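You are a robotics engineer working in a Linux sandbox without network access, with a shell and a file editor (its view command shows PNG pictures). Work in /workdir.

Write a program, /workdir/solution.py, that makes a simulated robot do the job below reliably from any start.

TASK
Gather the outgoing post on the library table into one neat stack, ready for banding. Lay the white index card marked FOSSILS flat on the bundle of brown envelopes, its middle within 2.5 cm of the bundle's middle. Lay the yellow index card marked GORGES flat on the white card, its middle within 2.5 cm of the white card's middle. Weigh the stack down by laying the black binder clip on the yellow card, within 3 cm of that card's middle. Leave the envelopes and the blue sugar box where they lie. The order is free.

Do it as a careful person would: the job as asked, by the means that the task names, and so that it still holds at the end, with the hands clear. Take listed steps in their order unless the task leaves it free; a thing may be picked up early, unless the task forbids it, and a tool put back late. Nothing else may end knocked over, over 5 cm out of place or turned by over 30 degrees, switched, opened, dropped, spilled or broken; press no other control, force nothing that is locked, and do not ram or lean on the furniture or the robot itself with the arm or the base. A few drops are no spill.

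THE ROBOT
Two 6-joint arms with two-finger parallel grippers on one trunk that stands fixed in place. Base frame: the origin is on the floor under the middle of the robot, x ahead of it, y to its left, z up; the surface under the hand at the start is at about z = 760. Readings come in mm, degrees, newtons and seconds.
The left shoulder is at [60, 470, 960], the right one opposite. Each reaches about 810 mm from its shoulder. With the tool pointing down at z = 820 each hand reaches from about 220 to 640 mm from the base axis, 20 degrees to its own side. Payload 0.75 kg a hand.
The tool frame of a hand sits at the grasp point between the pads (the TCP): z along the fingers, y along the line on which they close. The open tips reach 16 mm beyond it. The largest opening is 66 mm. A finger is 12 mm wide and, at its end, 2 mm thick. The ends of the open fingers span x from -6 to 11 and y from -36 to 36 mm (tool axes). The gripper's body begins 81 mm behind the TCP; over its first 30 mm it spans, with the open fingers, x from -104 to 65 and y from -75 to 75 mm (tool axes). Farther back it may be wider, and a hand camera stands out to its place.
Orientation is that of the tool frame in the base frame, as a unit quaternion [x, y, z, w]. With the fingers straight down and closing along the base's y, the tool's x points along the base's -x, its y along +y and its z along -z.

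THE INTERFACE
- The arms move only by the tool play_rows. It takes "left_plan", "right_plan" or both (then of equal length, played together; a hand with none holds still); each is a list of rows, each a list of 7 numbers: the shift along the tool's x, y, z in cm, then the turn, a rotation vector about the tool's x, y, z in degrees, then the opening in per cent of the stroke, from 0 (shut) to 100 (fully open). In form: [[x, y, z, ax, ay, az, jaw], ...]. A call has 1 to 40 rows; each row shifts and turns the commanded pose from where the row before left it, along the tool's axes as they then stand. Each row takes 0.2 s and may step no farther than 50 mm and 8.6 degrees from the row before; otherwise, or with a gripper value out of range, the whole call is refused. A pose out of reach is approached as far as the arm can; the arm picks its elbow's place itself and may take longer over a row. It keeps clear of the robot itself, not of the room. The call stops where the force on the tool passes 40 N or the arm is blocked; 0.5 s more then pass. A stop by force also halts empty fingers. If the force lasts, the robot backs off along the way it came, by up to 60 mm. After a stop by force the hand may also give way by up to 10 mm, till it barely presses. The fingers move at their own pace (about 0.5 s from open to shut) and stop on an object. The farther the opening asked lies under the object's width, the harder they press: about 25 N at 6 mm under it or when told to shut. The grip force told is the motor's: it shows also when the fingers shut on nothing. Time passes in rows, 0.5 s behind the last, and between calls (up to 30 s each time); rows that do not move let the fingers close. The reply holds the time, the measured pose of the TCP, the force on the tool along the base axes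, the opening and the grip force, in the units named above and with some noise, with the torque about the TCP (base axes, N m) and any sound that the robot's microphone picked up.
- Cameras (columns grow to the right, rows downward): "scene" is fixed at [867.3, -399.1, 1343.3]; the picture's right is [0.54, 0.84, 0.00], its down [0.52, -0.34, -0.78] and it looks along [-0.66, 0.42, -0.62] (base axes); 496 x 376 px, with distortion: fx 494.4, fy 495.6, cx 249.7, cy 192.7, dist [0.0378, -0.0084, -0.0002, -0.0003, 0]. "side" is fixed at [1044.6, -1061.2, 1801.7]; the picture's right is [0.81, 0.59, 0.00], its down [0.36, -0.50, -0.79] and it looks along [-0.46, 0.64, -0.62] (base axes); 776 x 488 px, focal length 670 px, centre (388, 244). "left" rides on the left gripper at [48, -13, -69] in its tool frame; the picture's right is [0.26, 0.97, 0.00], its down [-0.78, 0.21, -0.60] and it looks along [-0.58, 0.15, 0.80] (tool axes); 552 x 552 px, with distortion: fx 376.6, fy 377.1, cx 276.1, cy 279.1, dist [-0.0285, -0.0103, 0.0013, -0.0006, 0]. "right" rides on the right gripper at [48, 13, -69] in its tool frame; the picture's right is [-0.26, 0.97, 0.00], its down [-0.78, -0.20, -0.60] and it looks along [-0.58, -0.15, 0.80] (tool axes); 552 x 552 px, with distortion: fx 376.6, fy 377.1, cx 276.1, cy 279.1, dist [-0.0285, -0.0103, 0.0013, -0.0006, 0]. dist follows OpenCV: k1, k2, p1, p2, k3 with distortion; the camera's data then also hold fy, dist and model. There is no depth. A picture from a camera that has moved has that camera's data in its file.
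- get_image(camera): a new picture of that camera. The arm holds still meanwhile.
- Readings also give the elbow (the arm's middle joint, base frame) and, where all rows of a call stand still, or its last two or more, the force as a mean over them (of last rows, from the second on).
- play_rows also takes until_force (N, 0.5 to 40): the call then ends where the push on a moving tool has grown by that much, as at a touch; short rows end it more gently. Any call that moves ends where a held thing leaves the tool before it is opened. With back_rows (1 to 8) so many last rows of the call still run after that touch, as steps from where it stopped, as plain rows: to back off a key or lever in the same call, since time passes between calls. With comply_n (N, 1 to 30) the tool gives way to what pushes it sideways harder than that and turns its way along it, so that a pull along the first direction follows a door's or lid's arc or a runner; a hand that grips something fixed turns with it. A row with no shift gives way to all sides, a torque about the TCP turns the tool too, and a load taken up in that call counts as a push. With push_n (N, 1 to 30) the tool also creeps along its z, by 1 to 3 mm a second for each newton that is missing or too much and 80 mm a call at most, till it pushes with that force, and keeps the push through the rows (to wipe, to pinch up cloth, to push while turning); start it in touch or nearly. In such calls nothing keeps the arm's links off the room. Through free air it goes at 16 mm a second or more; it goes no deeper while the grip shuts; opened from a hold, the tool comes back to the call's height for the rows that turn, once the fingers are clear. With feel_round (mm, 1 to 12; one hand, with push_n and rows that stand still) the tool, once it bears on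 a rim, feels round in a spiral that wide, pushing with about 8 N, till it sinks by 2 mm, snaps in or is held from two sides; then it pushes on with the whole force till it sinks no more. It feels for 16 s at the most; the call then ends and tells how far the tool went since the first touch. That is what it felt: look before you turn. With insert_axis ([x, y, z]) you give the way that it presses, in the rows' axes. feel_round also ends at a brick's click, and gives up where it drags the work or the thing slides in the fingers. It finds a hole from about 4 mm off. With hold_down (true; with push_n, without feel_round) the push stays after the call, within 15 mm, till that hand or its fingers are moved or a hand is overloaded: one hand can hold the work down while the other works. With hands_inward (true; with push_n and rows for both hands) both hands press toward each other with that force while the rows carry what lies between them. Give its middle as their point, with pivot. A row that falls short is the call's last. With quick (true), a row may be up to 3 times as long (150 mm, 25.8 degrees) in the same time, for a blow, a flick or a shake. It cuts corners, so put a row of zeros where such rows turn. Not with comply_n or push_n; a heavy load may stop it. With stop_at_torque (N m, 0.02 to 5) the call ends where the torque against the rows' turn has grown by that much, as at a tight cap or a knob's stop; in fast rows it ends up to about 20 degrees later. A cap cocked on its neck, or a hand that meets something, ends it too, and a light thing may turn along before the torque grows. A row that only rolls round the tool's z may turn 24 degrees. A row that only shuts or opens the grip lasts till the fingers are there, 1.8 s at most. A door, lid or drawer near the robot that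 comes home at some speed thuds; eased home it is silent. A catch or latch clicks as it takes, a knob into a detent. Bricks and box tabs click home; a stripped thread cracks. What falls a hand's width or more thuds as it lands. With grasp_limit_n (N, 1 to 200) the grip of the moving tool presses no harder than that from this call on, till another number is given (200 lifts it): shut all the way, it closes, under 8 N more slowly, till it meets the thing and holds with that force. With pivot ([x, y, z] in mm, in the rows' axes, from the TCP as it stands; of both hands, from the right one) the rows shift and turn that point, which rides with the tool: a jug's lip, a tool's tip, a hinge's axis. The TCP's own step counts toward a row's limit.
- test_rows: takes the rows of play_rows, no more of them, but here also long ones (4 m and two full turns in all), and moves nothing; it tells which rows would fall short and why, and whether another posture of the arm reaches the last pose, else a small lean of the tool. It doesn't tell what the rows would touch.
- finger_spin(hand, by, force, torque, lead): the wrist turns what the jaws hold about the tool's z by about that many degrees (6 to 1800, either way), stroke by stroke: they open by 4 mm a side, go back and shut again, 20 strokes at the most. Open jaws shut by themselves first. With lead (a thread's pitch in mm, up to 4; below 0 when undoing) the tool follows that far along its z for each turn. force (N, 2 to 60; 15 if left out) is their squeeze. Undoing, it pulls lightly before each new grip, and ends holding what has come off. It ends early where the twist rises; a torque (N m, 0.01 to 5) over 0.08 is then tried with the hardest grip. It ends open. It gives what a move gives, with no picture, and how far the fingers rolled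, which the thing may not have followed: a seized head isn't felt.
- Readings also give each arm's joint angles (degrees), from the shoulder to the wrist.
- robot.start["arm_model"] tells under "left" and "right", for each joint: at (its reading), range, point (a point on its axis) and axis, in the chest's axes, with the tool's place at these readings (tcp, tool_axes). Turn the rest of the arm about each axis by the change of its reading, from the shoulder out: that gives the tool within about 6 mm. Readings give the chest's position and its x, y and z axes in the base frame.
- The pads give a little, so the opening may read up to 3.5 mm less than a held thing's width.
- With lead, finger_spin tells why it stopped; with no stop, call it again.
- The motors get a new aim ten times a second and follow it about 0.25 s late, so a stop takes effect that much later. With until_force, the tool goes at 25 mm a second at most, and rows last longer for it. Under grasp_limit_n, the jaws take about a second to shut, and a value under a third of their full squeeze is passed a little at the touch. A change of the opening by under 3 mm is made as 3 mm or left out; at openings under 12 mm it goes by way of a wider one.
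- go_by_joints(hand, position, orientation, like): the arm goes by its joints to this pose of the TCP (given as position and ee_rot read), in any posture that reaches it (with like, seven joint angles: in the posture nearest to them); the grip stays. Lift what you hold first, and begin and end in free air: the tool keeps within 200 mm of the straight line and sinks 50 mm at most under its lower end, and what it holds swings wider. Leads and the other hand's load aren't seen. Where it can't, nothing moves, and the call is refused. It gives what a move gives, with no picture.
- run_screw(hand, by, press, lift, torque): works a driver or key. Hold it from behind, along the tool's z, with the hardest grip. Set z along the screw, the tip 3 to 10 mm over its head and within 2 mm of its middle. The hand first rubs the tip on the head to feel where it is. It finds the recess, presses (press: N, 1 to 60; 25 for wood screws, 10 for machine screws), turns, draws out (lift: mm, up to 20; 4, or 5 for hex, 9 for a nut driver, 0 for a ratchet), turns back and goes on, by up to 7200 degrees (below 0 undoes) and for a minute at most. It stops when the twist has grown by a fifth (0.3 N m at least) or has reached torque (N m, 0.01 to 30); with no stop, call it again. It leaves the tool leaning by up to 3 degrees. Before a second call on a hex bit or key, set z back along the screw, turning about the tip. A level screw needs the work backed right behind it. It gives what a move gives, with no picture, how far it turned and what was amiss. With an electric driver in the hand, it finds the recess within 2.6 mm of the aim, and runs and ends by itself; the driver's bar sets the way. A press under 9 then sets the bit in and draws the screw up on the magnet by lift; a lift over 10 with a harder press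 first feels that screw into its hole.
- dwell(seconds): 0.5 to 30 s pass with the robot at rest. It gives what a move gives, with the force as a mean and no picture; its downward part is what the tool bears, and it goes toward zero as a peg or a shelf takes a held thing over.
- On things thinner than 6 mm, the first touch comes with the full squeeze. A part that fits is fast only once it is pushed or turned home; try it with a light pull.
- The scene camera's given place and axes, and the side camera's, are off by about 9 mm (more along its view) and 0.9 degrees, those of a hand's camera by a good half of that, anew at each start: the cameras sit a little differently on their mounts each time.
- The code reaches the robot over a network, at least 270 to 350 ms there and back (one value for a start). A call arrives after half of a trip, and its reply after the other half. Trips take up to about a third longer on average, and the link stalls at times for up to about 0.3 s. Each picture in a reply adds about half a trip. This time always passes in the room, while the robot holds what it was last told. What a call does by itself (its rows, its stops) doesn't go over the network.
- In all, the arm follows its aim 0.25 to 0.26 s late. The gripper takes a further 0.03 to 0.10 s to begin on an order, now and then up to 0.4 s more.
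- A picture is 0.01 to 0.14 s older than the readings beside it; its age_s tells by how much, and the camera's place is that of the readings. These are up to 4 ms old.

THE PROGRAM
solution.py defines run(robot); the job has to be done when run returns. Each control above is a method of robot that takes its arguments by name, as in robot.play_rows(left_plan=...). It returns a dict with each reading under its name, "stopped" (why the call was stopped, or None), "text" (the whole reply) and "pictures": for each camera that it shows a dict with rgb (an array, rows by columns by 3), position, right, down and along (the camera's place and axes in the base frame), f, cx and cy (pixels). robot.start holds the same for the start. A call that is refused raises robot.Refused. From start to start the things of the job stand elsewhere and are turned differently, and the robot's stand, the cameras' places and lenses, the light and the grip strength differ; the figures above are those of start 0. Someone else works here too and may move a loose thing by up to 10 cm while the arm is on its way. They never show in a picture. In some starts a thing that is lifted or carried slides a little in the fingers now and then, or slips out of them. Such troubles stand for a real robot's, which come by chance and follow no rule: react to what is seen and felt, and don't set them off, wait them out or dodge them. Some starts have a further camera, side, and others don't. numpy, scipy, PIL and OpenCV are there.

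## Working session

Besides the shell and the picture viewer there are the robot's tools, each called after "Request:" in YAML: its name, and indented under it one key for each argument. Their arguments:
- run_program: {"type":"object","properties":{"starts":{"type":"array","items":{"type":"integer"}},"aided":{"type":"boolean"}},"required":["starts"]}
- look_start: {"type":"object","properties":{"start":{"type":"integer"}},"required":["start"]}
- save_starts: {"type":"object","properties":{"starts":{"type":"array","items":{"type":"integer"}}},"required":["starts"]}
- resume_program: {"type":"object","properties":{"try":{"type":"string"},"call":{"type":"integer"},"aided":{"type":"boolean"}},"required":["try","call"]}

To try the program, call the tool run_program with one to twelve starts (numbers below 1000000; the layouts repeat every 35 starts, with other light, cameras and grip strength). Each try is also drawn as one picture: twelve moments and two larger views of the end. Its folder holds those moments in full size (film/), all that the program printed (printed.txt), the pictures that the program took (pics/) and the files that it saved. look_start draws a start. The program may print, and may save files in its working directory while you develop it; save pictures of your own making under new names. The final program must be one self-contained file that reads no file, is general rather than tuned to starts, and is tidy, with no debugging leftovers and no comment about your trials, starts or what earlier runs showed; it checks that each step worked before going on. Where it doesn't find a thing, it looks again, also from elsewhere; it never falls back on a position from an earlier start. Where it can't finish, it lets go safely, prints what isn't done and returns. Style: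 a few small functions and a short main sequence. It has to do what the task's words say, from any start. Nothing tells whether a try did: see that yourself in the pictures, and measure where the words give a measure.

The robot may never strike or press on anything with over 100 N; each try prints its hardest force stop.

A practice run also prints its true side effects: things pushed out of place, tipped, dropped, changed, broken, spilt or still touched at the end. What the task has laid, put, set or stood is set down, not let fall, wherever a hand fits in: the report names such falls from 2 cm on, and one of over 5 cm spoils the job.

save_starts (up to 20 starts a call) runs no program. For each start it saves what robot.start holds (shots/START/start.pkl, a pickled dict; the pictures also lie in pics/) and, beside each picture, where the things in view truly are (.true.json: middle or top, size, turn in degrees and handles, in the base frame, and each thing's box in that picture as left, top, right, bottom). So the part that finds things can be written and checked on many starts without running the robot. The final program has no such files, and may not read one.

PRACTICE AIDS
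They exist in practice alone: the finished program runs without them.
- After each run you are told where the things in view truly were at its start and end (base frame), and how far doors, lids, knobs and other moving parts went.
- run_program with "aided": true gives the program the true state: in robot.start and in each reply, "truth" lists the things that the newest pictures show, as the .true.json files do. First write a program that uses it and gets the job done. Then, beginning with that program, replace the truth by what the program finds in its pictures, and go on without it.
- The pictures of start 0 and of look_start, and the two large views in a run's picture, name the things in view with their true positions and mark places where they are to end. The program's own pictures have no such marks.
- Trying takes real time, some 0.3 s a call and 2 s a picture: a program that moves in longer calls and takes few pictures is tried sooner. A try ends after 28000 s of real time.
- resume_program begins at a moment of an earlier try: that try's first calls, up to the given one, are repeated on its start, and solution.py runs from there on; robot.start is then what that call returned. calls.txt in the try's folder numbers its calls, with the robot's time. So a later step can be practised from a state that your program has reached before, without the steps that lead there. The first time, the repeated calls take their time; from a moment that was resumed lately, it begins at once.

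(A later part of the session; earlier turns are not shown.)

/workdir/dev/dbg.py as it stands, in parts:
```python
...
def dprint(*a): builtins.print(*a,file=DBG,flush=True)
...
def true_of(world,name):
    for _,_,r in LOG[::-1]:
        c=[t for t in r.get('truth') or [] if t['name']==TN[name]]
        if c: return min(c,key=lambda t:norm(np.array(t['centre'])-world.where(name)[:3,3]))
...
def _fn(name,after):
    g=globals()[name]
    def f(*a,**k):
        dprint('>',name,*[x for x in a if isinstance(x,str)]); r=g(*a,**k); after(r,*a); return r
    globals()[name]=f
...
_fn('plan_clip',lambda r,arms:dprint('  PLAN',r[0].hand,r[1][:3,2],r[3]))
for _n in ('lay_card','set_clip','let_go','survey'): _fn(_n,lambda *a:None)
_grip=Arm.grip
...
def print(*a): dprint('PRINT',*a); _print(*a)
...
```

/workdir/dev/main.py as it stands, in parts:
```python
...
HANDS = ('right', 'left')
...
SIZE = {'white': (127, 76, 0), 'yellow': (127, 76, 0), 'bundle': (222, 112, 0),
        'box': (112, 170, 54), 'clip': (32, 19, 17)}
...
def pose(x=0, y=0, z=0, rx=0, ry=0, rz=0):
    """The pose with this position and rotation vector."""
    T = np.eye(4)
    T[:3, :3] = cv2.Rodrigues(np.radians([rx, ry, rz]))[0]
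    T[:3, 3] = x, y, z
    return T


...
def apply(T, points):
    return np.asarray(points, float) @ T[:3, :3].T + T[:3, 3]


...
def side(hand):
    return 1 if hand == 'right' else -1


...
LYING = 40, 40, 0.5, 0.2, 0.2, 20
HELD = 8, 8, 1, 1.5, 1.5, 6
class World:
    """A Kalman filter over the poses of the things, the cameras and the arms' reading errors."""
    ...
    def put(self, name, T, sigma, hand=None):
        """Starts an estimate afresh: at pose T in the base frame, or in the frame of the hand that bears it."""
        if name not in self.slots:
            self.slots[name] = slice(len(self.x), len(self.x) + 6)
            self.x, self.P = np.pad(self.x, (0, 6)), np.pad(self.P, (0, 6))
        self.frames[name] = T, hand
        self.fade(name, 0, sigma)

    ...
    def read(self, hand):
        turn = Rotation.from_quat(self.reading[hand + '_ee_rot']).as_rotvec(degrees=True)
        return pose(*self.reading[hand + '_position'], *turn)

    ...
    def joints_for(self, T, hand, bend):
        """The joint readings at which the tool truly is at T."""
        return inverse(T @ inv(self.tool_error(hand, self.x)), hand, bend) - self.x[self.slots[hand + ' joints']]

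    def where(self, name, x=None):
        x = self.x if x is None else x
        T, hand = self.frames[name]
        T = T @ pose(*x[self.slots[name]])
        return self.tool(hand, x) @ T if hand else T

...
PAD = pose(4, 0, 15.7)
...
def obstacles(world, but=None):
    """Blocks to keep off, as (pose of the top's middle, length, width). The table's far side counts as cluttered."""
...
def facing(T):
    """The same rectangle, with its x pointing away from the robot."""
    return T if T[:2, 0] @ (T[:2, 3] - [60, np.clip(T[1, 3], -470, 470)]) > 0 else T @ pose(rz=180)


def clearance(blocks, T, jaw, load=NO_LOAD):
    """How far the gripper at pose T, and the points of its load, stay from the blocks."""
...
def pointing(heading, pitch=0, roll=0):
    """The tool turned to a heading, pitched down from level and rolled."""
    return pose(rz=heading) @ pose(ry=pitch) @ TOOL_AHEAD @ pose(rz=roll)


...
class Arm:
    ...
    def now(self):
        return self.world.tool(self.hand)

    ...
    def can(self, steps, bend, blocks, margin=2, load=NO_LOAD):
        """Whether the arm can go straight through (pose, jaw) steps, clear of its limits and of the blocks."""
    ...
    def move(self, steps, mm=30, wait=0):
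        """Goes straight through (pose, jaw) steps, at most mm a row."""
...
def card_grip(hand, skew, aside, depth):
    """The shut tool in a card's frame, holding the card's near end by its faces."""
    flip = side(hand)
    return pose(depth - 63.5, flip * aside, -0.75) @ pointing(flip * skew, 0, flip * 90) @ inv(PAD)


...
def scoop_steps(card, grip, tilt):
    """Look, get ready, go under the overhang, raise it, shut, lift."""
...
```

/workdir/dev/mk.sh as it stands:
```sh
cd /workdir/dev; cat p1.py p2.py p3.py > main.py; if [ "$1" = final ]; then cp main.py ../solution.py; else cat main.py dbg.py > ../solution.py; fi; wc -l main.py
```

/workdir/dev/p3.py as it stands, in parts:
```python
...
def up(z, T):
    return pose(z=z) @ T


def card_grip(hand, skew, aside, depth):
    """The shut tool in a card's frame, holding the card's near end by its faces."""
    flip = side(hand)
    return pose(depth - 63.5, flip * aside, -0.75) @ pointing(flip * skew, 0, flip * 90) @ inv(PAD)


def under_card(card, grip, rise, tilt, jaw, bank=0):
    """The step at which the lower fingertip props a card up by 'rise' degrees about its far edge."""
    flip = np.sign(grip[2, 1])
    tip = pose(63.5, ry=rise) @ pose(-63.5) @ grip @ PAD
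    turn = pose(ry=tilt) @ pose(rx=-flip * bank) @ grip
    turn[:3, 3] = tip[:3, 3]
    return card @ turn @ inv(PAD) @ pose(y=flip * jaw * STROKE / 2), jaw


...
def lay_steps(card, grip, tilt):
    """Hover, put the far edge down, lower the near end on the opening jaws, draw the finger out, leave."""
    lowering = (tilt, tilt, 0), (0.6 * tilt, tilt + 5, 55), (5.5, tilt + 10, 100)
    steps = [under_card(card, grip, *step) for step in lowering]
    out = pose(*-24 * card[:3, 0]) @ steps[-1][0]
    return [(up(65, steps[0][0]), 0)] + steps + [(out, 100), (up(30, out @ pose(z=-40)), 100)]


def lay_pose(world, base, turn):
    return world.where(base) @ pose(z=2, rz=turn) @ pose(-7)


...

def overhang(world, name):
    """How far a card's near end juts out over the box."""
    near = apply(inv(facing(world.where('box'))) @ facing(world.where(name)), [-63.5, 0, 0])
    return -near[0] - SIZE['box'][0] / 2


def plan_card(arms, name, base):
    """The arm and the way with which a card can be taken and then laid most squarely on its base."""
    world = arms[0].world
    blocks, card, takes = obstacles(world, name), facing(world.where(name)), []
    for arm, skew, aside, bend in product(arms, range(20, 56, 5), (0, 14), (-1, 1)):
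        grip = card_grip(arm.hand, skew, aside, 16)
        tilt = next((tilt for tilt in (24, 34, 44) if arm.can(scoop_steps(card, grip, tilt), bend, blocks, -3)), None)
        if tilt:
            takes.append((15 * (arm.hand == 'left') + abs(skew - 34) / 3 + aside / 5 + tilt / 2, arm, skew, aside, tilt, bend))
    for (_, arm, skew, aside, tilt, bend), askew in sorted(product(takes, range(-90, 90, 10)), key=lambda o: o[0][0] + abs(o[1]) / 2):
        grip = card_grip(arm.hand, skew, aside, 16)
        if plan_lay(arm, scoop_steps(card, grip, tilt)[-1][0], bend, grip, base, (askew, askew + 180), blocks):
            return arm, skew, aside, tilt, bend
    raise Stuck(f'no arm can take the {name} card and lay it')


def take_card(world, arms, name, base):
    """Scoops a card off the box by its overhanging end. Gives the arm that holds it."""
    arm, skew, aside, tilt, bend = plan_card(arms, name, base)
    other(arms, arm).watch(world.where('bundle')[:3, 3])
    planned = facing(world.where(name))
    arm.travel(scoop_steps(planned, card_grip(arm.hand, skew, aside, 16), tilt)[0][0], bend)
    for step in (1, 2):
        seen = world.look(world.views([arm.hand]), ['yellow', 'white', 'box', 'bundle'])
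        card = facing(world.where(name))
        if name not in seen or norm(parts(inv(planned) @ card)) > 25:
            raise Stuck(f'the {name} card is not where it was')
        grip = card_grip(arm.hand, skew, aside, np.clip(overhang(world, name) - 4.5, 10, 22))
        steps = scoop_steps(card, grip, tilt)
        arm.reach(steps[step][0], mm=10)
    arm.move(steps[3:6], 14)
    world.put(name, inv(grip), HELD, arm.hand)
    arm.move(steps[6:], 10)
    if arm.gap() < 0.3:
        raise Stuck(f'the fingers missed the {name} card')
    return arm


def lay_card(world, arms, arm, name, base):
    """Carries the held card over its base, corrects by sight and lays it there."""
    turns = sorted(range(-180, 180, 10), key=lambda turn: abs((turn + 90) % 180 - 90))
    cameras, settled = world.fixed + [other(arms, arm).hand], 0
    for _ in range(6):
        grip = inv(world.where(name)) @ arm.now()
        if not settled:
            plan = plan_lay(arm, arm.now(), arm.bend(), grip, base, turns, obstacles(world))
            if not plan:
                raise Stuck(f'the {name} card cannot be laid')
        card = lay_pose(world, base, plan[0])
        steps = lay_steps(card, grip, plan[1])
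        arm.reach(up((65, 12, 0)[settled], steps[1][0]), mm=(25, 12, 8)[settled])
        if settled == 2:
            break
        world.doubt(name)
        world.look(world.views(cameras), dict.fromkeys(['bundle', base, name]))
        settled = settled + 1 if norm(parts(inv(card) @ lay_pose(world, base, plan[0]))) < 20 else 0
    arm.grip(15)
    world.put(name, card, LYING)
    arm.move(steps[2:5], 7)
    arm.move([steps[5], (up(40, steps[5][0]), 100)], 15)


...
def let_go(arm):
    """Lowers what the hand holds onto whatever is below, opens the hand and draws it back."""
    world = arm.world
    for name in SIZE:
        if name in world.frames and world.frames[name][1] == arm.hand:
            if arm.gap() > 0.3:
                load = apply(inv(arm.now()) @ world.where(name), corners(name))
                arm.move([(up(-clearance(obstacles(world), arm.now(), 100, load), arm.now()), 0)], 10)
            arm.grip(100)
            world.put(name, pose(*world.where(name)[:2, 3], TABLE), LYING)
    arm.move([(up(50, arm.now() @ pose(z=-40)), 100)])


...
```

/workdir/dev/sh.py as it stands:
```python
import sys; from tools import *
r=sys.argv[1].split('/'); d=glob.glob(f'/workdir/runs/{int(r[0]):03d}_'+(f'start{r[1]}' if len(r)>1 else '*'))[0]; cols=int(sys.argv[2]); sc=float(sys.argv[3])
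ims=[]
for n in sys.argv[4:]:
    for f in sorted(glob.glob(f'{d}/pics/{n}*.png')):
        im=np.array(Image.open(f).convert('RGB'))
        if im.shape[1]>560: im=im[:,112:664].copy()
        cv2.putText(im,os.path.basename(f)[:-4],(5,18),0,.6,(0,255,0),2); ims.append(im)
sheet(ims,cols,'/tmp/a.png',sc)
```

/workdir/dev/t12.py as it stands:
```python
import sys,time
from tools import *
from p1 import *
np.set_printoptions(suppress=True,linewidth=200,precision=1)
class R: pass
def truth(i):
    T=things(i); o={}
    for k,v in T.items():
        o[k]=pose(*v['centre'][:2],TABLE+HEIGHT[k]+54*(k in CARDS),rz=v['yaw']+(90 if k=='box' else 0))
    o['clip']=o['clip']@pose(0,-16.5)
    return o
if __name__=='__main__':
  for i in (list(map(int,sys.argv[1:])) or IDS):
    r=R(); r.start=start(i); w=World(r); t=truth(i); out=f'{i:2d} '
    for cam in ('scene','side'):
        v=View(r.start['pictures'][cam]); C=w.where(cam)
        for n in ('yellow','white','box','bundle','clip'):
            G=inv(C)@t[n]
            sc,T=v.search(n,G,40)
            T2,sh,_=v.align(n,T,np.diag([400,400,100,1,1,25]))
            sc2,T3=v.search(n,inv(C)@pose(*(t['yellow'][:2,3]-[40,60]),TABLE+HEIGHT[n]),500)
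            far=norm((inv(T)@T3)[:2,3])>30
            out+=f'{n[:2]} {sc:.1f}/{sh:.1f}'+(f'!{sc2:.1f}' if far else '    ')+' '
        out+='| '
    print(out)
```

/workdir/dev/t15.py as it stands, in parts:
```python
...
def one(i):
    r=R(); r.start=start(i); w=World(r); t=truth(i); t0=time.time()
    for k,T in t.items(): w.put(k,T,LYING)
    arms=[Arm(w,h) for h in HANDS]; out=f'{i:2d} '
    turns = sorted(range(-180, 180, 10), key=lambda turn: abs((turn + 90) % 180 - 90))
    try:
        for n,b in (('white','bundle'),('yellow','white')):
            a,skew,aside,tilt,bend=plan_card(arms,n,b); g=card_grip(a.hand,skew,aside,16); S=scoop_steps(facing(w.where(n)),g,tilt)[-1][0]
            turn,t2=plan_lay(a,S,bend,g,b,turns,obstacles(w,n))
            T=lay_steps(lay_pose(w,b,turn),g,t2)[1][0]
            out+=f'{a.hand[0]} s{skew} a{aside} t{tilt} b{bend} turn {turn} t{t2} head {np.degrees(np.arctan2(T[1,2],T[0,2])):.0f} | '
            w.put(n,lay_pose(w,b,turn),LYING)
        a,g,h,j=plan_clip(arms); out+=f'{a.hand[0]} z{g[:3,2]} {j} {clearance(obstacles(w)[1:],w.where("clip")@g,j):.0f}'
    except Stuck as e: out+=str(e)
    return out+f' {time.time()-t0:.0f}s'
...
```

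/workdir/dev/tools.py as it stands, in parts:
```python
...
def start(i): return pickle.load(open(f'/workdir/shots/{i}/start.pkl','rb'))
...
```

```bash
cd /workdir/runs; for s in 0 3 9 25; do echo == $s; grep -E "HELD|PLAN|PRINT|STOP|TEXT" 011_start$s/dbg.txt | cut -c1-200; done; sed -n '/> lay_card white/,/> take_card yellow/p' 011_start3/dbg.txt | cut -c1-200; tail -22 011_start25/dbg.txt | head -8 | cut -c1-260
```

```text
== 0
  PLAN right (35, 0, 24, -1) overhang 18.4
  HELD taken white gap 2.0 true-est [4.2 2.7 1.1] pad in est card [-47.8  -0.   -0.7] pad-true [-52.   -2.7  -1.9]
  HELD laying white gap 2.0 true-est [-0.4  3.  -1.8] pad in est card [-49.3  -3.2  -1.5] pad-true [-48.8  -6.2   0.3]
  PLAN right (35, 0, 24, -1) overhang 20.4
  HELD taken yellow gap 2.0 true-est [ 5.2 -1.3  1.4] pad in est card [-47.5  -0.   -0.8] pad-true [-52.7   1.3  -2.2]
  HELD laying yellow gap 2.0 true-est [ 0.6  3.1 -2.3] pad in est card [-49.1   0.1  -1.3] pad-true [-49.7  -3.    1. ]
  PLAN right [ 0.  0. -1.] 100
  HELD taken clip gap 30.8 true-est [ 0.1 13.4 -6.9] pad in est card [ -0.   0. -12.] pad-true [ -0.1 -13.4  -5.1]
== 3
  PLAN right (30, 0, 34, -1) overhang 17.7
  HELD taken white gap 1.9 true-est [-4.7  5.8 -1.3] pad in est card [-47.7   0.   -0.7] pad-true [-43.   -5.8   0.5]
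  HELD laying white gap 1.9 true-est [ 0.8 -4.1 -2.4] pad in est card [-49.7   0.9  -0.7] pad-true [-50.5   4.9   1.6]
  PLAN right (35, 0, 24, -1) overhang 20.0
  HELD taken yellow gap 1.9 true-est [-3.3  1.6 -1.2] pad in est card [-47.8  -0.   -0.8] pad-true [-44.5  -1.6   0.5]
  HELD laying yellow gap 1.9 true-est [ 0.2 -3.2 -0.8] pad in est card [-50.4   1.9  -0.9] pad-true [-50.5   5.1  -0.1]
  PLAN right [ 0.   0.5 -0.9] 64
  HELD taken clip gap 30.9 true-est [ -1.1  10.  -10.4] pad in est card [ -0.  -0. -12.] pad-true [  1.1 -10.   -1.6]
== 9
  PLAN right (35, 0, 24, -1) overhang 18.9
  HELD taken white gap 1.9 true-est [2.9 5.7 0.1] pad in est card [-47.7  -0.   -0.8] pad-true [-50.6  -5.7  -0.9]
  HELD laying white gap 1.9 true-est [3.8 1.5 1.1] pad in est card [-50.   -1.4  -1.2] pad-true [-53.8  -3.   -2.3]
  PLAN right (20, 14, 34, -1) overhang 16.5
  HELD taken yellow gap 2.2 true-est [3.  2.7 0.6] pad in est card [-48.5  14.   -0.8] pad-true [-51.5  11.3  -1.4]
  HELD laying yellow gap 2.2 true-est [ 3.2 -1.6  1.3] pad in est card [-47.   12.6  -1.1] pad-true [-50.3  14.3  -2.5]
  PLAN right [ 0.  0. -1.] 100
  HELD taken clip gap 30.7 true-est [  5.  -13.1  -7.9] pad in est card [ -0.   0. -12.] pad-true [-5.  13.1 -4.1]
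== 25
  PLAN right (30, 14, 44, -1) overhang 20.3
  HELD taken white gap 2.1 true-est [4.2 3.6 0.1] pad in est card [-47.1  14.   -0.7] pad-true [-51.3  10.4  -0.8]
  HELD laying white gap 2.1 true-est [ 4.5 -7.   0.8] pad in est card [-49.8  14.3  -1.4] pad-true [-54.3  21.3  -2.3]
PRINT no arm can take the yellow card and lay it
PRINT no arm can take the yellow card and lay it
   TEXT 32 right hand out of reach, approached as far as the arm can: row 3 (row 3: joint 6 at its end (1 is at the shoulder); short by 24.0 mm and 1.0 degrees)
PRINT no arm can take the yellow card and lay it
   TEXT 38 right hand out of reach, approached as far as the arm can: row 1 (row 1: joint 6 at its end (1 is at the shoulder); short by 17.0 mm and 1.0 degrees)
   TEXT 39 left hand out of reach, approached as far as the arm can: row 1 (row 1: joint 5 at its end (1 is at the shoulder); short by 14.0 mm and 0.0 degrees)
PRINT Not done: yellow
> lay_card white bundle
      TRUE index card [ 451 -161  890] -91 tilt 46
      TRUE index card [ 451 -164  888] -92 tilt 45
      TRUE index card [ 451 -165  883] -92 tilt 44
  reach#12 right [ 446.  -118.1  924.9] err[ 0.  -0.7 -2.1 -0.1  0.2 -0.4] q[ 58  49  52 132 -97  50]
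      TRUE index card [ 451 -165  882] -92 tilt 44
  look#15 sc.bu7 sc.wh8 si.bu9 si.wh8 le.bu9 le.wh0 | bu(457,-149,774;77) wh(454,-167,885;-92) | dTCP r[-0.1 -3.1  2.1] l[ 4.3 -0.4  4.6]
      TRUE index card [ 450 -160  826] -94 tilt 45
      TRUE index card [ 453 -158  828] -93 tilt 46
  reach#17 right [ 449.2 -115.4  874.6] err[ 0.6  0.8 -1.3  0.4  0.2  0.1] q[ 57  54  52 135 -93  54]
  look#20 sc.bu7 sc.wh8 si.bu8 si.wh8 le.bu7 le.wh0 | bu(457,-149,774;77) wh(457,-160,832;-93) | dTCP
      TRUE index card [ 452 -159  818] -93 tilt 44
  reach#21 right [ 448.2 -115.8  863.1] err[ 0.1  0.2 -0.3 -0.1  0.2  0.1] q[ 57  55  52 135 -92  55]
  HELD laying white gap 1.9 true-est [ 0.8 -4.1 -2.4] pad in est card [-49.7   0.9  -0.7] pad-true [-50.5   4.9   1.6]
      TRUE index card [ 452 -158  816] -93 tilt 42
  grip#22 right 15 gap 9.7 at [ 447.7 -115.3  863. ]
      TRUE index card [ 452 -160  775] -92 tilt 0
> survey white
  look#28 sc.bu9 sc.bo4 sc.wh9 sc.ye5 si.bu9 si.bo4 si.wh9 si.ye9 ri.bu8 ri.bo0 ri.wh9 ri.ye0 le.bu8 le.bo2 le.wh9 le.ye9 | bu(456,-146,772;77) bo(436,146,814;0) wh(455,-160,777;-92) ye(424,95,816;0) 
> take_card yellow white
> let_go
> survey yellow
  look#31 sc.bu8 sc.bo3 sc.wh8 sc.ye9 si.bu9 si.bo3 si.wh9 si.ye9 ri.bu9 ri.bo5 ri.wh9 ri.ye9 le.bu6 le.bo2 le.wh9 le.ye9 | bu(332,-178,773;59) bo(370,56,814;-3) wh(332,-179,777;58) ye(358,4,816;-0) | dTCP
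> take_card yellow white
> plan_card yellow white
PRINT no arm can take the yellow card and lay it
> let_go
   TEXT 32 right hand out of reach, approached as far as the arm can: row 3 (row 3: joint 6 at its end (1 is at the shoulder); short by 24.0 mm and 1.0 degrees)
```

View /workdir/runs/011_start3/film.png

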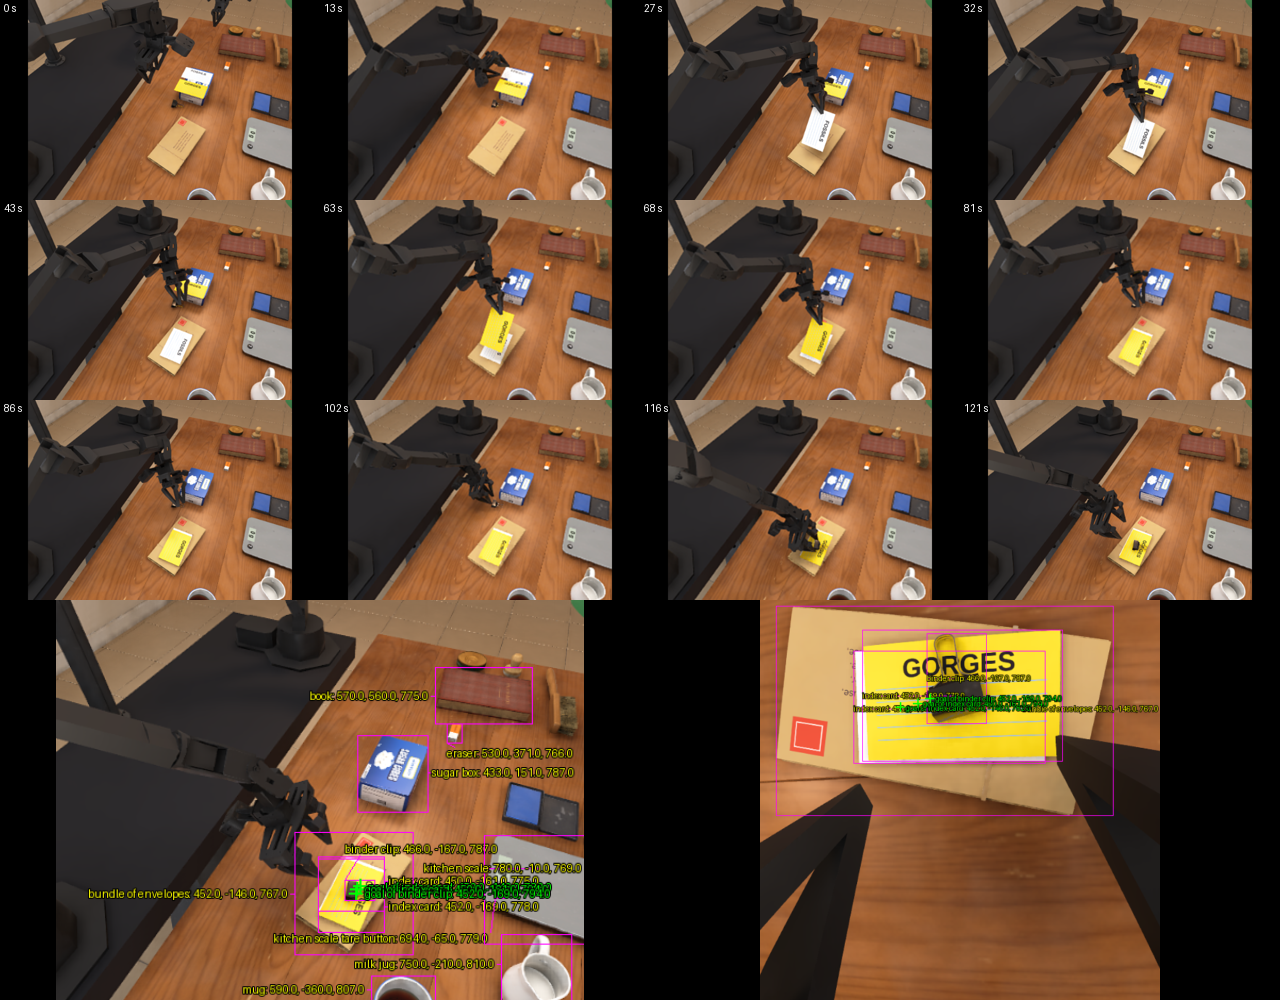

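```bash
cd /workdir/dev; export OMP_NUM_THREADS=1 OPENBLAS_NUM_THREADS=1
cat > t21.py <<'EOF'
from t15 import *
i=int(sys.argv[1]); n=sys.argv[2]; dx=float(sys.argv[3])
r=R(); r.start=start(i); w=World(r); t=truth(i)
for k,T in t.items(): w.put(k,pose(dx)@T,LYING)
if n=='yellow': w.put('white',w.where('bundle'),LYING)
for h in HANDS:
  a=Arm(w,h)
  for skew in range(15,71,10):
    out=f'{h[0]} {skew} '
    for tilt in (24,34,44,54):
        st=scoop_steps(facing(w.where(n)),card_grip(h,skew,0,16),tilt); B=obstacles(w,n)
        c=np.array([[clearance([b],T,j) for b in B] for T,j in st]); q=np.array([w.joints_for(T,h,-1) for T,_ in st])
        k=np.unravel_index(c.argmin(),c.shape)
        out+=f'| t{tilt} c{c.min():.0f} s{k[0]} b{k[1]} pl{c[:,1].min():.0f} q5 {abs(q[:,4]).min():.0f}-{abs(q[:,4]).max():.0f} {int(a.can(st,-1,B,-99))}{int(a.can(st,1,B,-99))} '
    print(out)
EOF
python3 t21.py 25 yellow -6
```

```text
r 15 | t24 c-28 s1 b1 pl-28 q5 56-60 11 | t34 c-15 s1 b1 pl-15 q5 46-58 11 | t44 c-11 s4 b1 pl-11 q5 38-58 11 | t54 c-11 s4 b1 pl-11 q5 32-58 10 
r 25 | t24 c-28 s1 b1 pl-28 q5 51-53 11 | t34 c-13 s1 b1 pl-13 q5 39-52 11 | t44 c-11 s4 b1 pl-11 q5 28-52 11 | t54 c-11 s4 b1 pl-11 q5 19-52 11 
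r 35 | t24 c-25 s1 b1 pl-25 q5 44-50 11 | t34 c-12 s1 b1 pl-12 q5 32-50 11 | t44 c-5 s4 b1 pl-5 q5 20-50 11 | t54 c-5 s4 b1 pl-5 q5 9-50 00 
r 45 | t24 c-12 s1 b1 pl-12 q5 37-51 11 | t34 c-4 s1 b1 pl-4 q5 25-51 11 | t44 c-1 s2 b2 pl5 q5 13-51 00 | t54 c-0 s2 b2 pl5 q5 6-51 00 
r 55 | t24 c-2 s2 b2 pl5 q5 34-55 10 | t34 c-2 s2 b2 pl10 q5 26-55 10 | t44 c-1 s2 b2 pl19 q5 21-55 10 | t54 c-1 s2 b2 pl19 q5 22-55 00 
r 65 | t24 c-3 s2 b2 pl24 q5 36-60 10 | t34 c-2 s2 b2 pl28 q5 34-60 10 | t44 c-3 s2 b2 pl33 q5 34-60 10 | t54 c-8 s2 b3 pl33 q5 37-60 00 
l 15 | t24 c-28 s1 b1 pl-28 q5 56-60 11 | t34 c-15 s1 b1 pl-15 q5 46-58 11 | t44 c-11 s4 b1 pl-11 q5 37-58 11 | t54 c-11 s4 b1 pl-11 q5 31-58 10 
l 25 | t24 c-28 s1 b1 pl-28 q5 51-53 11 | t34 c-13 s1 b1 pl-13 q5 39-52 11 | t44 c-11 s4 b1 pl-11 q5 28-52 11 | t54 c-11 s4 b1 pl-11 q5 18-52 11 
l 35 | t24 c-25 s1 b1 pl-25 q5 44-50 11 | t34 c-12 s1 b1 pl-12 q5 32-50 11 | t44 c-5 s4 b1 pl-5 q5 20-50 11 | t54 c-5 s4 b1 pl-5 q5 9-50 00 
l 45 | t24 c-12 s1 b1 pl-12 q5 38-52 11 | t34 c-5 s2 b2 pl-4 q5 26-52 11 | t44 c-9 s2 b2 pl5 q5 14-52 00 | t54 c-9 s2 b2 pl5 q5 7-52 00 
l 55 | t24 c-5 s2 b2 pl5 q5 35-56 10 | t34 c-13 s2 b2 pl10 q5 27-56 10 | t44 c-14 s2 b2 pl19 q5 22-56 10 | t54 c-22 s2 b2 pl19 q5 23-56 00 
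l 65 | t24 c-11 s2 b2 pl24 q5 37-62 10 | t34 c-23 s2 b2 pl28 q5 35-62 10 | t44 c-27 s2 b2 pl33 q5 35-62 10 | t54 c-31 s2 b2 pl33 q5 38-62 00 
```

```bash
cd /workdir/dev; export OMP_NUM_THREADS=1 OPENBLAS_NUM_THREADS=1
python3 - <<'EOF'
s=open('p3.py').read()
a=s.index("def overhang("); b=s.index("def plan_card(")
s=s[:a]+s[b:]
a=s.index("def card_grip("); b=s.index("def under_card(")
s=s[:a]+'''def overhang(world, name, aside=0):
    """How far a card's near end juts out over the box."""
    near = apply(inv(facing(world.where('box'))) @ facing(world.where(name)), [-63.5, aside, 0])
    return -near[0] - SIZE['box'][0] / 2


def card_grip(arm, name, skew, aside):
    """The shut tool in a card's frame, holding the near end by its faces, as deep as the overhang allows."""
    flip = side(arm.hand)
    depth = np.clip(overhang(arm.world, name, flip * aside) - 0.5 - skew / 10, 10, 22)
    return pose(depth - 63.5, flip * aside, -0.75) @ pointing(flip * skew, 0, flip * 90) @ inv(PAD)


'''+s[b:]
s=s.replace("card_grip(arm.hand, skew, aside, 16)","card_grip(arm, name, skew, aside)").replace("card_grip(arm.hand, skew, aside, np.clip(overhang(world, name) - 4.5, 10, 22))","card_grip(arm, name, skew, aside)")
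s=s.replace("range(20, 56, 5)","range(20, 66, 5)")
s=s.replace("""    lowering = (tilt, tilt, 0), (0.6 * tilt, tilt + 5, 55), (5.5, tilt + 10, 100)
    steps = [under_card(card, grip, *step) for step in lowering]
""","""    lowering = (tilt, tilt, 0), (0.6 * tilt, tilt, 55), (5.5, max(tilt, 40), 100)
    steps = [under_card(card @ pose(-back), grip, *step) for back, step in zip((tilt / 3, tilt / 4, tilt / 6), lowering)]
""")
s=s.replace("world.where(base) @ pose(z=2, rz=turn) @ pose(-7)","world.where(base) @ pose(z=2, rz=turn)")
s=s.replace("    arm.move(steps[2:5], 7)\n","    arm.move(steps[2:5], 11)\n")
s=s.replace("    arm.move([(up(50, arm.now() @ pose(z=-40)), 100)])","    if arm.now()[2, 3] < 890:\n        arm.move([(up(50, arm.now() @ pose(z=-40)), 100)])")
open('p3.py','w').write(s)
s=open('dbg.py').read()
s=s.replace("for _n in ('lay_card','set_clip',","""def _laid(r,w,arms,arm,n,b):
    t=true_of(w,n); tb=true_of(w,b) if b=='bundle' else dict(centre=TRUE_WHITE[-1]) if TRUE_WHITE else None
    if t and tb:
        if n=='white': TRUE_WHITE.append(t['centre'])
        dprint('  LAID',n,'off',(np.array(t['centre'])-tb['centre'])@w.where(n)[:3,:3],'pitch %.0f'%np.degrees(np.arcsin(-arm.now()[2,2])))
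TRUE_WHITE=[]
_fn('lay_card',_laid)
_pl=plan_lay
def plan_lay(*a):
    r=_pl(*a)
    if len(a[5])>2: dprint('  PLANLAY',r)
    return r
for _n in ('set_clip',""")
open('dbg.py','w').write(s)
s=open('t15.py').read()
s=s.replace("card_grip(a.hand,skew,aside,16)","card_grip(a,n,skew,aside)")
open('t15.py','w').write(s)
EOF
cat > rep.sh <<'EOF'
for d in /workdir/runs/$(printf %03d $1)_start*; do echo "== ${d##*_}"; grep -E "${2:-HELD laying|PLAN|LAID|PRINT|STOP|TEXT|Error}" $d/dbg.txt | sed 's/true-est.*pad-true/pad/' | cut -c1-170 | tr -s ' ' | tr '\n' ';'; echo; done
EOF
sh mk.sh; python3 t15.py 25 4 32 28
```

```text
773 main.py
25 r s30 a0 t44 b-1 turn -180 t30 head 93 | r s30 a0 t44 b-1 turn 0 t30 head 93 | r z[ 0.  0. -1.] 100 8 1s
 4 r s30 a14 t24 b-1 turn -30 t30 head 139 | r s30 a0 t24 b-1 turn 0 t30 head 139 | r z[ 0.1  0.  -1. ] 100 11 3s
32 l s30 a0 t24 b-1 turn -180 t30 head -76 | r s20 a0 t24 b-1 turn 160 t30 head 141 | r z[ 0.1  0.  -1. ] 100 33 4s
28 r s20 a14 t24 b-1 turn -20 t30 head 137 | r s25 a14 t24 b-1 turn 0 t45 head 147 | r z[ 0.   0.3 -1. ] 100 19 3s
```

Request:
run_program:
  starts: [2,4,7,12,13,25]
  aided: true

```text
start 2: the program ran to its end; ended at 114 s after 82 calls; force stops 0; side effects: none; picture: runs/012_start2/film.png
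truly, at the start (base frame, mm): index card middle [420.0, 172.0, 815.0], turned 0.0 degrees; bundle of envelopes middle [369.0, -114.0, 767.0], turned -8.0 degrees; index card middle [420.0, 82.0, 815.0], turned 0.0 degrees; binder clip middle [318.0, 9.0, 768.0], turned -168.0 degrees; eraser middle [530.0, 357.0, 766.0], turned -90.0 degrees; sugar box middle [433.0, 137.0, 787.0], turned -90.0 degrees; mug middle [590.0, -260.0, 807.0], turned -70.0 degrees; ink pad middle [750.0, 280.0, 768.0], turned -90.0 degrees; teaspoon middle [490.0, -370.0, 767.0], turned -85.0 degrees; book middle [570.0, 660.0, 775.0], turned 38.0 degrees; kitchen scale tare button middle [694.0, 35.0, 779.0], slid to -0.0 (shut 0.0, open 2.0)
truly, at the end (base frame, mm): index card middle [370.0, -116.0, 775.0], turned 13.0 degrees; bundle of envelopes middle [369.0, -114.0, 767.0], turned -8.0 degrees; index card middle [371.0, -118.0, 778.0], turned 13.0 degrees; binder clip middle [374.0, -135.0, 787.0], turned -169.0 degrees; mug middle [590.0, -260.0, 807.0], turned -70.0 degrees; teaspoon middle [490.0, -370.0, 767.0], turned -85.0 degrees; sugar box middle [433.0, 137.0, 787.0], turned -90.0 degrees; mug middle [640.0, -400.0, 807.0], turned -120.0 degrees; kettle switch middle [717.0, -281.0, 798.0], turned to 0.0 degrees (shut 0.0, open 14.0); kitchen scale tare button middle [694.0, 35.0, 779.0], slid to -0.0 (shut 0.0, open 2.0); milk jug middle [750.0, -110.0, 810.0], turned 90.0 degrees; eraser middle [530.0, 357.0, 766.0], turned -90.0 degrees
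truly, parts that move: kitchen scale tare button slides from 0 (shut) to 2 (open) mm: -0 at the start, -0 to -0 on the way, -0 at the end; kettle switch turns from 0 (shut) to 14 (open) degrees: 0 at the start, 0 to 0 on the way, 0 at the end
the clip is not where it was

start 4: the program ran to its end; ended at 136 s after 97 calls; force stops 0; side effects: none; picture: runs/012_start4/film.png
truly, at the start (base frame, mm): index card middle [470.0, 119.0, 815.0], turned 0.0 degrees; bundle of envelopes middle [349.0, -183.0, 767.0], turned 135.0 degrees; index card middle [470.0, 29.0, 815.0], turned 0.0 degrees; binder clip middle [369.0, 40.0, 768.0], turned 59.0 degrees; sugar box middle [483.0, 84.0, 787.0], turned -90.0 degrees; eraser middle [580.0, 304.0, 766.0], turned -90.0 degrees; mug middle [640.0, -210.0, 807.0], turned -70.0 degrees; teaspoon middle [540.0, -320.0, 767.0], turned -85.0 degrees; kitchen scale tare button middle [744.0, 85.0, 779.0], slid to -0.0 (shut 0.0, open 2.0)
truly, at the end (base frame, mm): index card middle [349.0, -184.0, 775.0], turned -89.0 degrees; bundle of envelopes middle [349.0, -183.0, 767.0], turned 135.0 degrees; index card middle [349.0, -187.0, 778.0], turned 92.0 degrees; binder clip middle [365.0, 47.0, 768.0], turned 59.0 degrees; sugar box middle [484.0, 84.0, 787.0], turned -90.0 degrees; eraser middle [580.0, 304.0, 766.0], turned -90.0 degrees; mug middle [640.0, -210.0, 807.0], turned -70.0 degrees; kitchen scale tare button middle [744.0, 85.0, 779.0], slid to -0.0 (shut 0.0, open 2.0); teaspoon middle [540.0, -320.0, 767.0], turned -85.0 degrees; milk jug middle [800.0, -60.0, 810.0], turned 90.0 degrees
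truly, parts that move: kitchen scale tare button slides from 0 (shut) to 2 (open) mm: -0 at the start, -0 to -0 on the way, -0 at the end; kettle switch turns from 0 (shut) to 14 (open) degrees: 0 at the start, 0 to 0 on the way, 0 at the end
the clip cannot be set down
no arm can take the clip and set it down
no arm can take the clip and set it down
Not done: clip

start 7: the program ran to its end; ended at 113 s after 74 calls; force stops 0; side effects: none; picture: runs/012_start7/film.png
truly, at the start (base frame, mm): index card middle [420.0, 207.0, 815.0], turned 0.0 degrees; bundle of envelopes middle [345.0, -145.0, 767.0], turned -65.0 degrees; index card middle [420.0, 117.0, 815.0], turned 0.0 degrees; binder clip middle [253.0, 84.0, 768.0], turned 14.0 degrees; eraser middle [530.0, 392.0, 766.0], turned -90.0 degrees; sugar box middle [433.0, 172.0, 787.0], turned -90.0 degrees; mug middle [590.0, -260.0, 807.0], turned -70.0 degrees; ink pad middle [750.0, 280.0, 768.0], turned -90.0 degrees; kitchen scale tare button middle [694.0, 35.0, 779.0], slid to -0.0 (shut 0.0, open 2.0); book middle [570.0, 660.0, 775.0], turned 38.0 degrees; teaspoon middle [490.0, -370.0, 767.0], turned -85.0 degrees; milk jug middle [750.0, -110.0, 810.0], turned 90.0 degrees
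truly, at the end (base frame, mm): index card middle [345.0, -146.0, 775.0], turned -66.0 degrees; bundle of envelopes middle [345.0, -145.0, 767.0], turned -65.0 degrees; index card middle [346.0, -145.0, 778.0], turned -80.0 degrees; binder clip middle [342.0, -129.0, 787.0], turned 13.0 degrees; mug middle [590.0, -260.0, 807.0], turned -70.0 degrees; teaspoon middle [490.0, -370.0, 767.0], turned -85.0 degrees; sugar box middle [433.0, 172.0, 787.0], turned -90.0 degrees; eraser middle [530.0, 392.0, 766.0], turned -90.0 degrees; mug middle [640.0, -400.0, 807.0], turned -120.0 degrees; kettle switch middle [717.0, -281.0, 798.0], turned to 0.0 degrees (shut 0.0, open 14.0); kitchen scale tare button middle [694.0, 35.0, 779.0], slid to -0.0 (shut 0.0, open 2.0); milk jug middle [750.0, -110.0, 810.0], turned 90.0 degrees
truly, parts that move: kitchen scale tare button slides from 0 (shut) to 2 (open) mm: -0 at the start, -0 to -0 on the way, -0 at the end; kettle switch turns from 0 (shut) to 14 (open) degrees: 0 at the start, 0 to 0 on the way, 0 at the end

start 12: the program ran to its end; ended at 114 s after 73 calls; force stops 0; side effects: none; picture: runs/012_start12/film.png
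truly, at the start (base frame, mm): index card middle [420.0, 212.0, 815.0], turned 0.0 degrees; bundle of envelopes middle [329.0, -100.0, 767.0], turned 147.0 degrees; index card middle [420.0, 122.0, 815.0], turned 0.0 degrees; binder clip middle [253.0, 87.0, 768.0], turned -41.0 degrees; sugar box middle [433.0, 177.0, 787.0], turned -90.0 degrees; eraser middle [530.0, 397.0, 766.0], turned -90.0 degrees; book middle [570.0, 560.0, 775.0], turned 38.0 degrees; kitchen scale tare button middle [694.0, -65.0, 779.0], slid to -0.0 (shut 0.0, open 2.0)
truly, at the end (base frame, mm): index card middle [326.0, -100.0, 775.0], turned -43.0 degrees; bundle of envelopes middle [329.0, -100.0, 767.0], turned 147.0 degrees; index card middle [325.0, -101.0, 778.0], turned -45.0 degrees; binder clip middle [337.0, -91.0, 787.0], turned -41.0 degrees; sugar box middle [433.0, 177.0, 787.0], turned -90.0 degrees; mug middle [590.0, -360.0, 807.0], turned -70.0 degrees; eraser middle [530.0, 397.0, 766.0], turned -90.0 degrees; kitchen scale tare button middle [694.0, -65.0, 779.0], slid to -0.0 (shut 0.0, open 2.0); book middle [570.0, 560.0, 775.0], turned 38.0 degrees; teaspoon middle [490.0, -470.0, 767.0], turned -85.0 degrees
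truly, parts that move: kitchen scale tare button slides from 0 (shut) to 2 (open) mm: -0 at the start, -0 to -0 on the way, -0 at the end

start 13: the program ran to its end; ended at 115 s after 79 calls; force stops 0; side effects: none; picture: runs/012_start13/film.png
truly, at the start (base frame, mm): index card middle [420.0, 124.0, 815.0], turned 0.0 degrees; bundle of envelopes middle [344.0, -182.0, 767.0], turned -172.0 degrees; index card middle [420.0, 34.0, 815.0], turned 0.0 degrees; binder clip middle [346.0, 71.0, 768.0], turned 1.0 degrees; sugar box middle [433.0, 89.0, 787.0], turned -90.0 degrees; eraser middle [530.0, 309.0, 766.0], turned -90.0 degrees; mug middle [590.0, -260.0, 807.0], turned -70.0 degrees; ink pad middle [750.0, 280.0, 768.0], turned -90.0 degrees; kitchen scale tare button middle [694.0, 35.0, 779.0], slid to -0.0 (shut 0.0, open 2.0)
truly, at the end (base frame, mm): index card middle [344.0, -182.0, 775.0], turned 21.0 degrees; bundle of envelopes middle [344.0, -182.0, 767.0], turned -172.0 degrees; index card middle [343.0, -183.0, 778.0], turned 31.0 degrees; binder clip middle [343.0, -167.0, 787.0], turned 0.0 degrees; mug middle [590.0, -260.0, 807.0], turned -70.0 degrees; teaspoon middle [490.0, -370.0, 767.0], turned -85.0 degrees; sugar box middle [442.0, 89.0, 787.0], turned -90.0 degrees; mug middle [640.0, -400.0, 807.0], turned -120.0 degrees; eraser middle [530.0, 309.0, 766.0], turned -90.0 degrees; kettle switch middle [717.0, -281.0, 798.0], turned to 0.0 degrees (shut 0.0, open 14.0); milk jug middle [750.0, -110.0, 810.0], turned 90.0 degrees; kitchen scale tare button middle [694.0, 35.0, 779.0], slid to -0.0 (shut 0.0, open 2.0)
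truly, parts that move: kitchen scale tare button slides from 0 (shut) to 2 (open) mm: -0 at the start, -0 to -0 on the way, -0 at the end; kettle switch turns from 0 (shut) to 14 (open) degrees: 0 at the start, 0 to 0 on the way, 0 at the end

start 25: the program ran to its end; ended at 118 s after 75 calls; force stops 0; side effects: none; picture: runs/012_start25/film.png
truly, at the start (base frame, mm): index card middle [364.0, 95.0, 815.0], turned 0.0 degrees; bundle of envelopes middle [341.0, -177.0, 767.0], turned -121.0 degrees; index card middle [364.0, 5.0, 815.0], turned 0.0 degrees; binder clip middle [253.0, 42.0, 768.0], turned 36.0 degrees; sugar box middle [377.0, 60.0, 787.0], turned -90.0 degrees; mug middle [590.0, -410.0, 807.0], turned -70.0 degrees; eraser middle [474.0, 280.0, 766.0], turned -90.0 degrees; kitchen scale tare button middle [694.0, -115.0, 779.0], slid to -0.0 (shut 0.0, open 2.0); milk jug middle [750.0, -260.0, 810.0], turned 90.0 degrees; teaspoon middle [490.0, -520.0, 767.0], turned -85.0 degrees
truly, at the end (base frame, mm): index card middle [339.0, -180.0, 775.0], turned 58.0 degrees; bundle of envelopes middle [341.0, -177.0, 767.0], turned -121.0 degrees; index card middle [338.0, -179.0, 778.0], turned 39.0 degrees; binder clip middle [328.0, -167.0, 787.0], turned 38.0 degrees; sugar box middle [377.0, 60.0, 787.0], turned -90.0 degrees; mug middle [590.0, -410.0, 807.0], turned -70.0 degrees; eraser middle [474.0, 280.0, 766.0], turned -90.0 degrees; kitchen scale tare button middle [694.0, -115.0, 779.0], slid to -0.0 (shut 0.0, open 2.0); teaspoon middle [490.0, -520.0, 767.0], turned -85.0 degrees; book middle [570.0, 510.0, 775.0], turned 38.0 degrees; milk jug middle [750.0, -260.0, 810.0], turned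 90.0 degrees
truly, parts that move: kitchen scale tare button slides from 0 (shut) to 2 (open) mm: -0 at the start, -0 to -0 on the way, -0 at the end
```

```bash
cd /workdir/dev; sh rep.sh 12
```

```text
== start12
 PLAN left (25, 0, 24, -1) overhang 17.3; PLANLAY (-10, 30); HELD laying white gap 2.0 pad [-47.9 -4.3 -1.1]; LAID white off [-2.2 -2. 8. ] pitch 36; PLAN left (35, 0, 24, -1) overhang 18.0; PLANLAY (0, 30); HELD laying yellow gap 1.9 pad [-49.1 -1.4 -0.3]; LAID yellow off [ 0.7 -0.7 3. ] pitch 32; PLAN right [-0.1 0. -1. ] 100; TEXT 54 left hand out of reach, approached as far as the arm can: row 1 (row 1: joint 6 at its end (1 is at the shoulder); short by 12.0 mm and 1.0 degrees);
== start13
 PLAN right (40, 0, 24, -1) overhang 37.2; PLANLAY (10, 30); HELD laying white gap 2.2 pad [-47.7 -6.4 0.1]; LAID white off [-0. -0. 8.] pitch 28; PLAN right (35, 0, 24, -1) overhang 27.0; PLANLAY (10, 30); HELD laying yellow gap 1.9 pad [-51. -4.3 -2.1]; LAID yellow off [-1.4 -0.3 3. ] pitch 32; PLAN right [ 0.1 0. -1. ] 75;
== start2
 PLAN right (40, 0, 24, -1) overhang 18.9; PLANLAY (20, 30); HELD laying white gap 2.1 pad [-45.5 -2.7 0.4]; LAID white off [ 0.6 -2.2 8. ] pitch 28; PLAN right (35, 0, 24, -1) overhang 19.2; PLANLAY (0, 30); HELD laying yellow gap 1.9 pad [-47.3 1.4 0.4]; LAID yellow off [ 0.7 -1.2 3. ] pitch 31; PLAN right [ 0. 0. -1.] 100;PRINT the clip is not where it was; PLAN right [ 0. 0.3 -1. ] 100;
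== start25
 PLAN right (30, 14, 44, -1) overhang 20.3; PLANLAY (0, 30); HELD laying white gap 2.1 pad [-53.2 20.8 -1. ]; LAID white off [-3.6 0.1 8. ] pitch 33; PLAN right (55, 0, 24, -1) overhang 17.5; PLANLAY (-20, 30); HELD laying yellow gap 1.7 pad [-60. 4.9 -3.2]; LAID yellow off [-1.4 -0.2 3. ] pitch 22; PLAN right [ 0. 0. -1.] 75;
== start4
 PLAN right (30, 14, 24, -1) overhang 15.2; PLANLAY (-40, 45); HELD laying white gap 2.3 pad [-48.8 12.4 -0.5]; LAID white off [ 1. -0.1 8. ] pitch 38; PLAN right (35, 0, 24, -1) overhang 22.7; PLANLAY (-180, 30); PLANLAY (-180, 30); PLANLAY (-180, 30); HELD laying yellow gap 1.9 pad [-46.7 -1.8 1.7]; LAID yellow off [0. 0. 0.] pitch 33; PLAN right [ 0. -0.3 -1. ] 100;PRINT the clip cannot be set down;PRINT no arm can take the clip and set it down;PRINT no arm can take the clip and set it down;PRINT Not done: clip;
== start7
 PLAN left (45, 0, 24, 1) overhang 16.9; PLANLAY (0, 30); HELD laying white gap 1.8 pad [-49.2 -9.2 2.4]; LAID white off [ 0.9 -0.4 8. ] pitch 29; PLAN right (20, 14, 24, 1) overhang 17.9; PLANLAY (-10, 45); HELD laying yellow gap 2.2 pad [-48. 7.7 0.2]; LAID yellow off [0. 0. 0.] pitch 42; PLAN right [ 0. 0. -1.] 100;
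```

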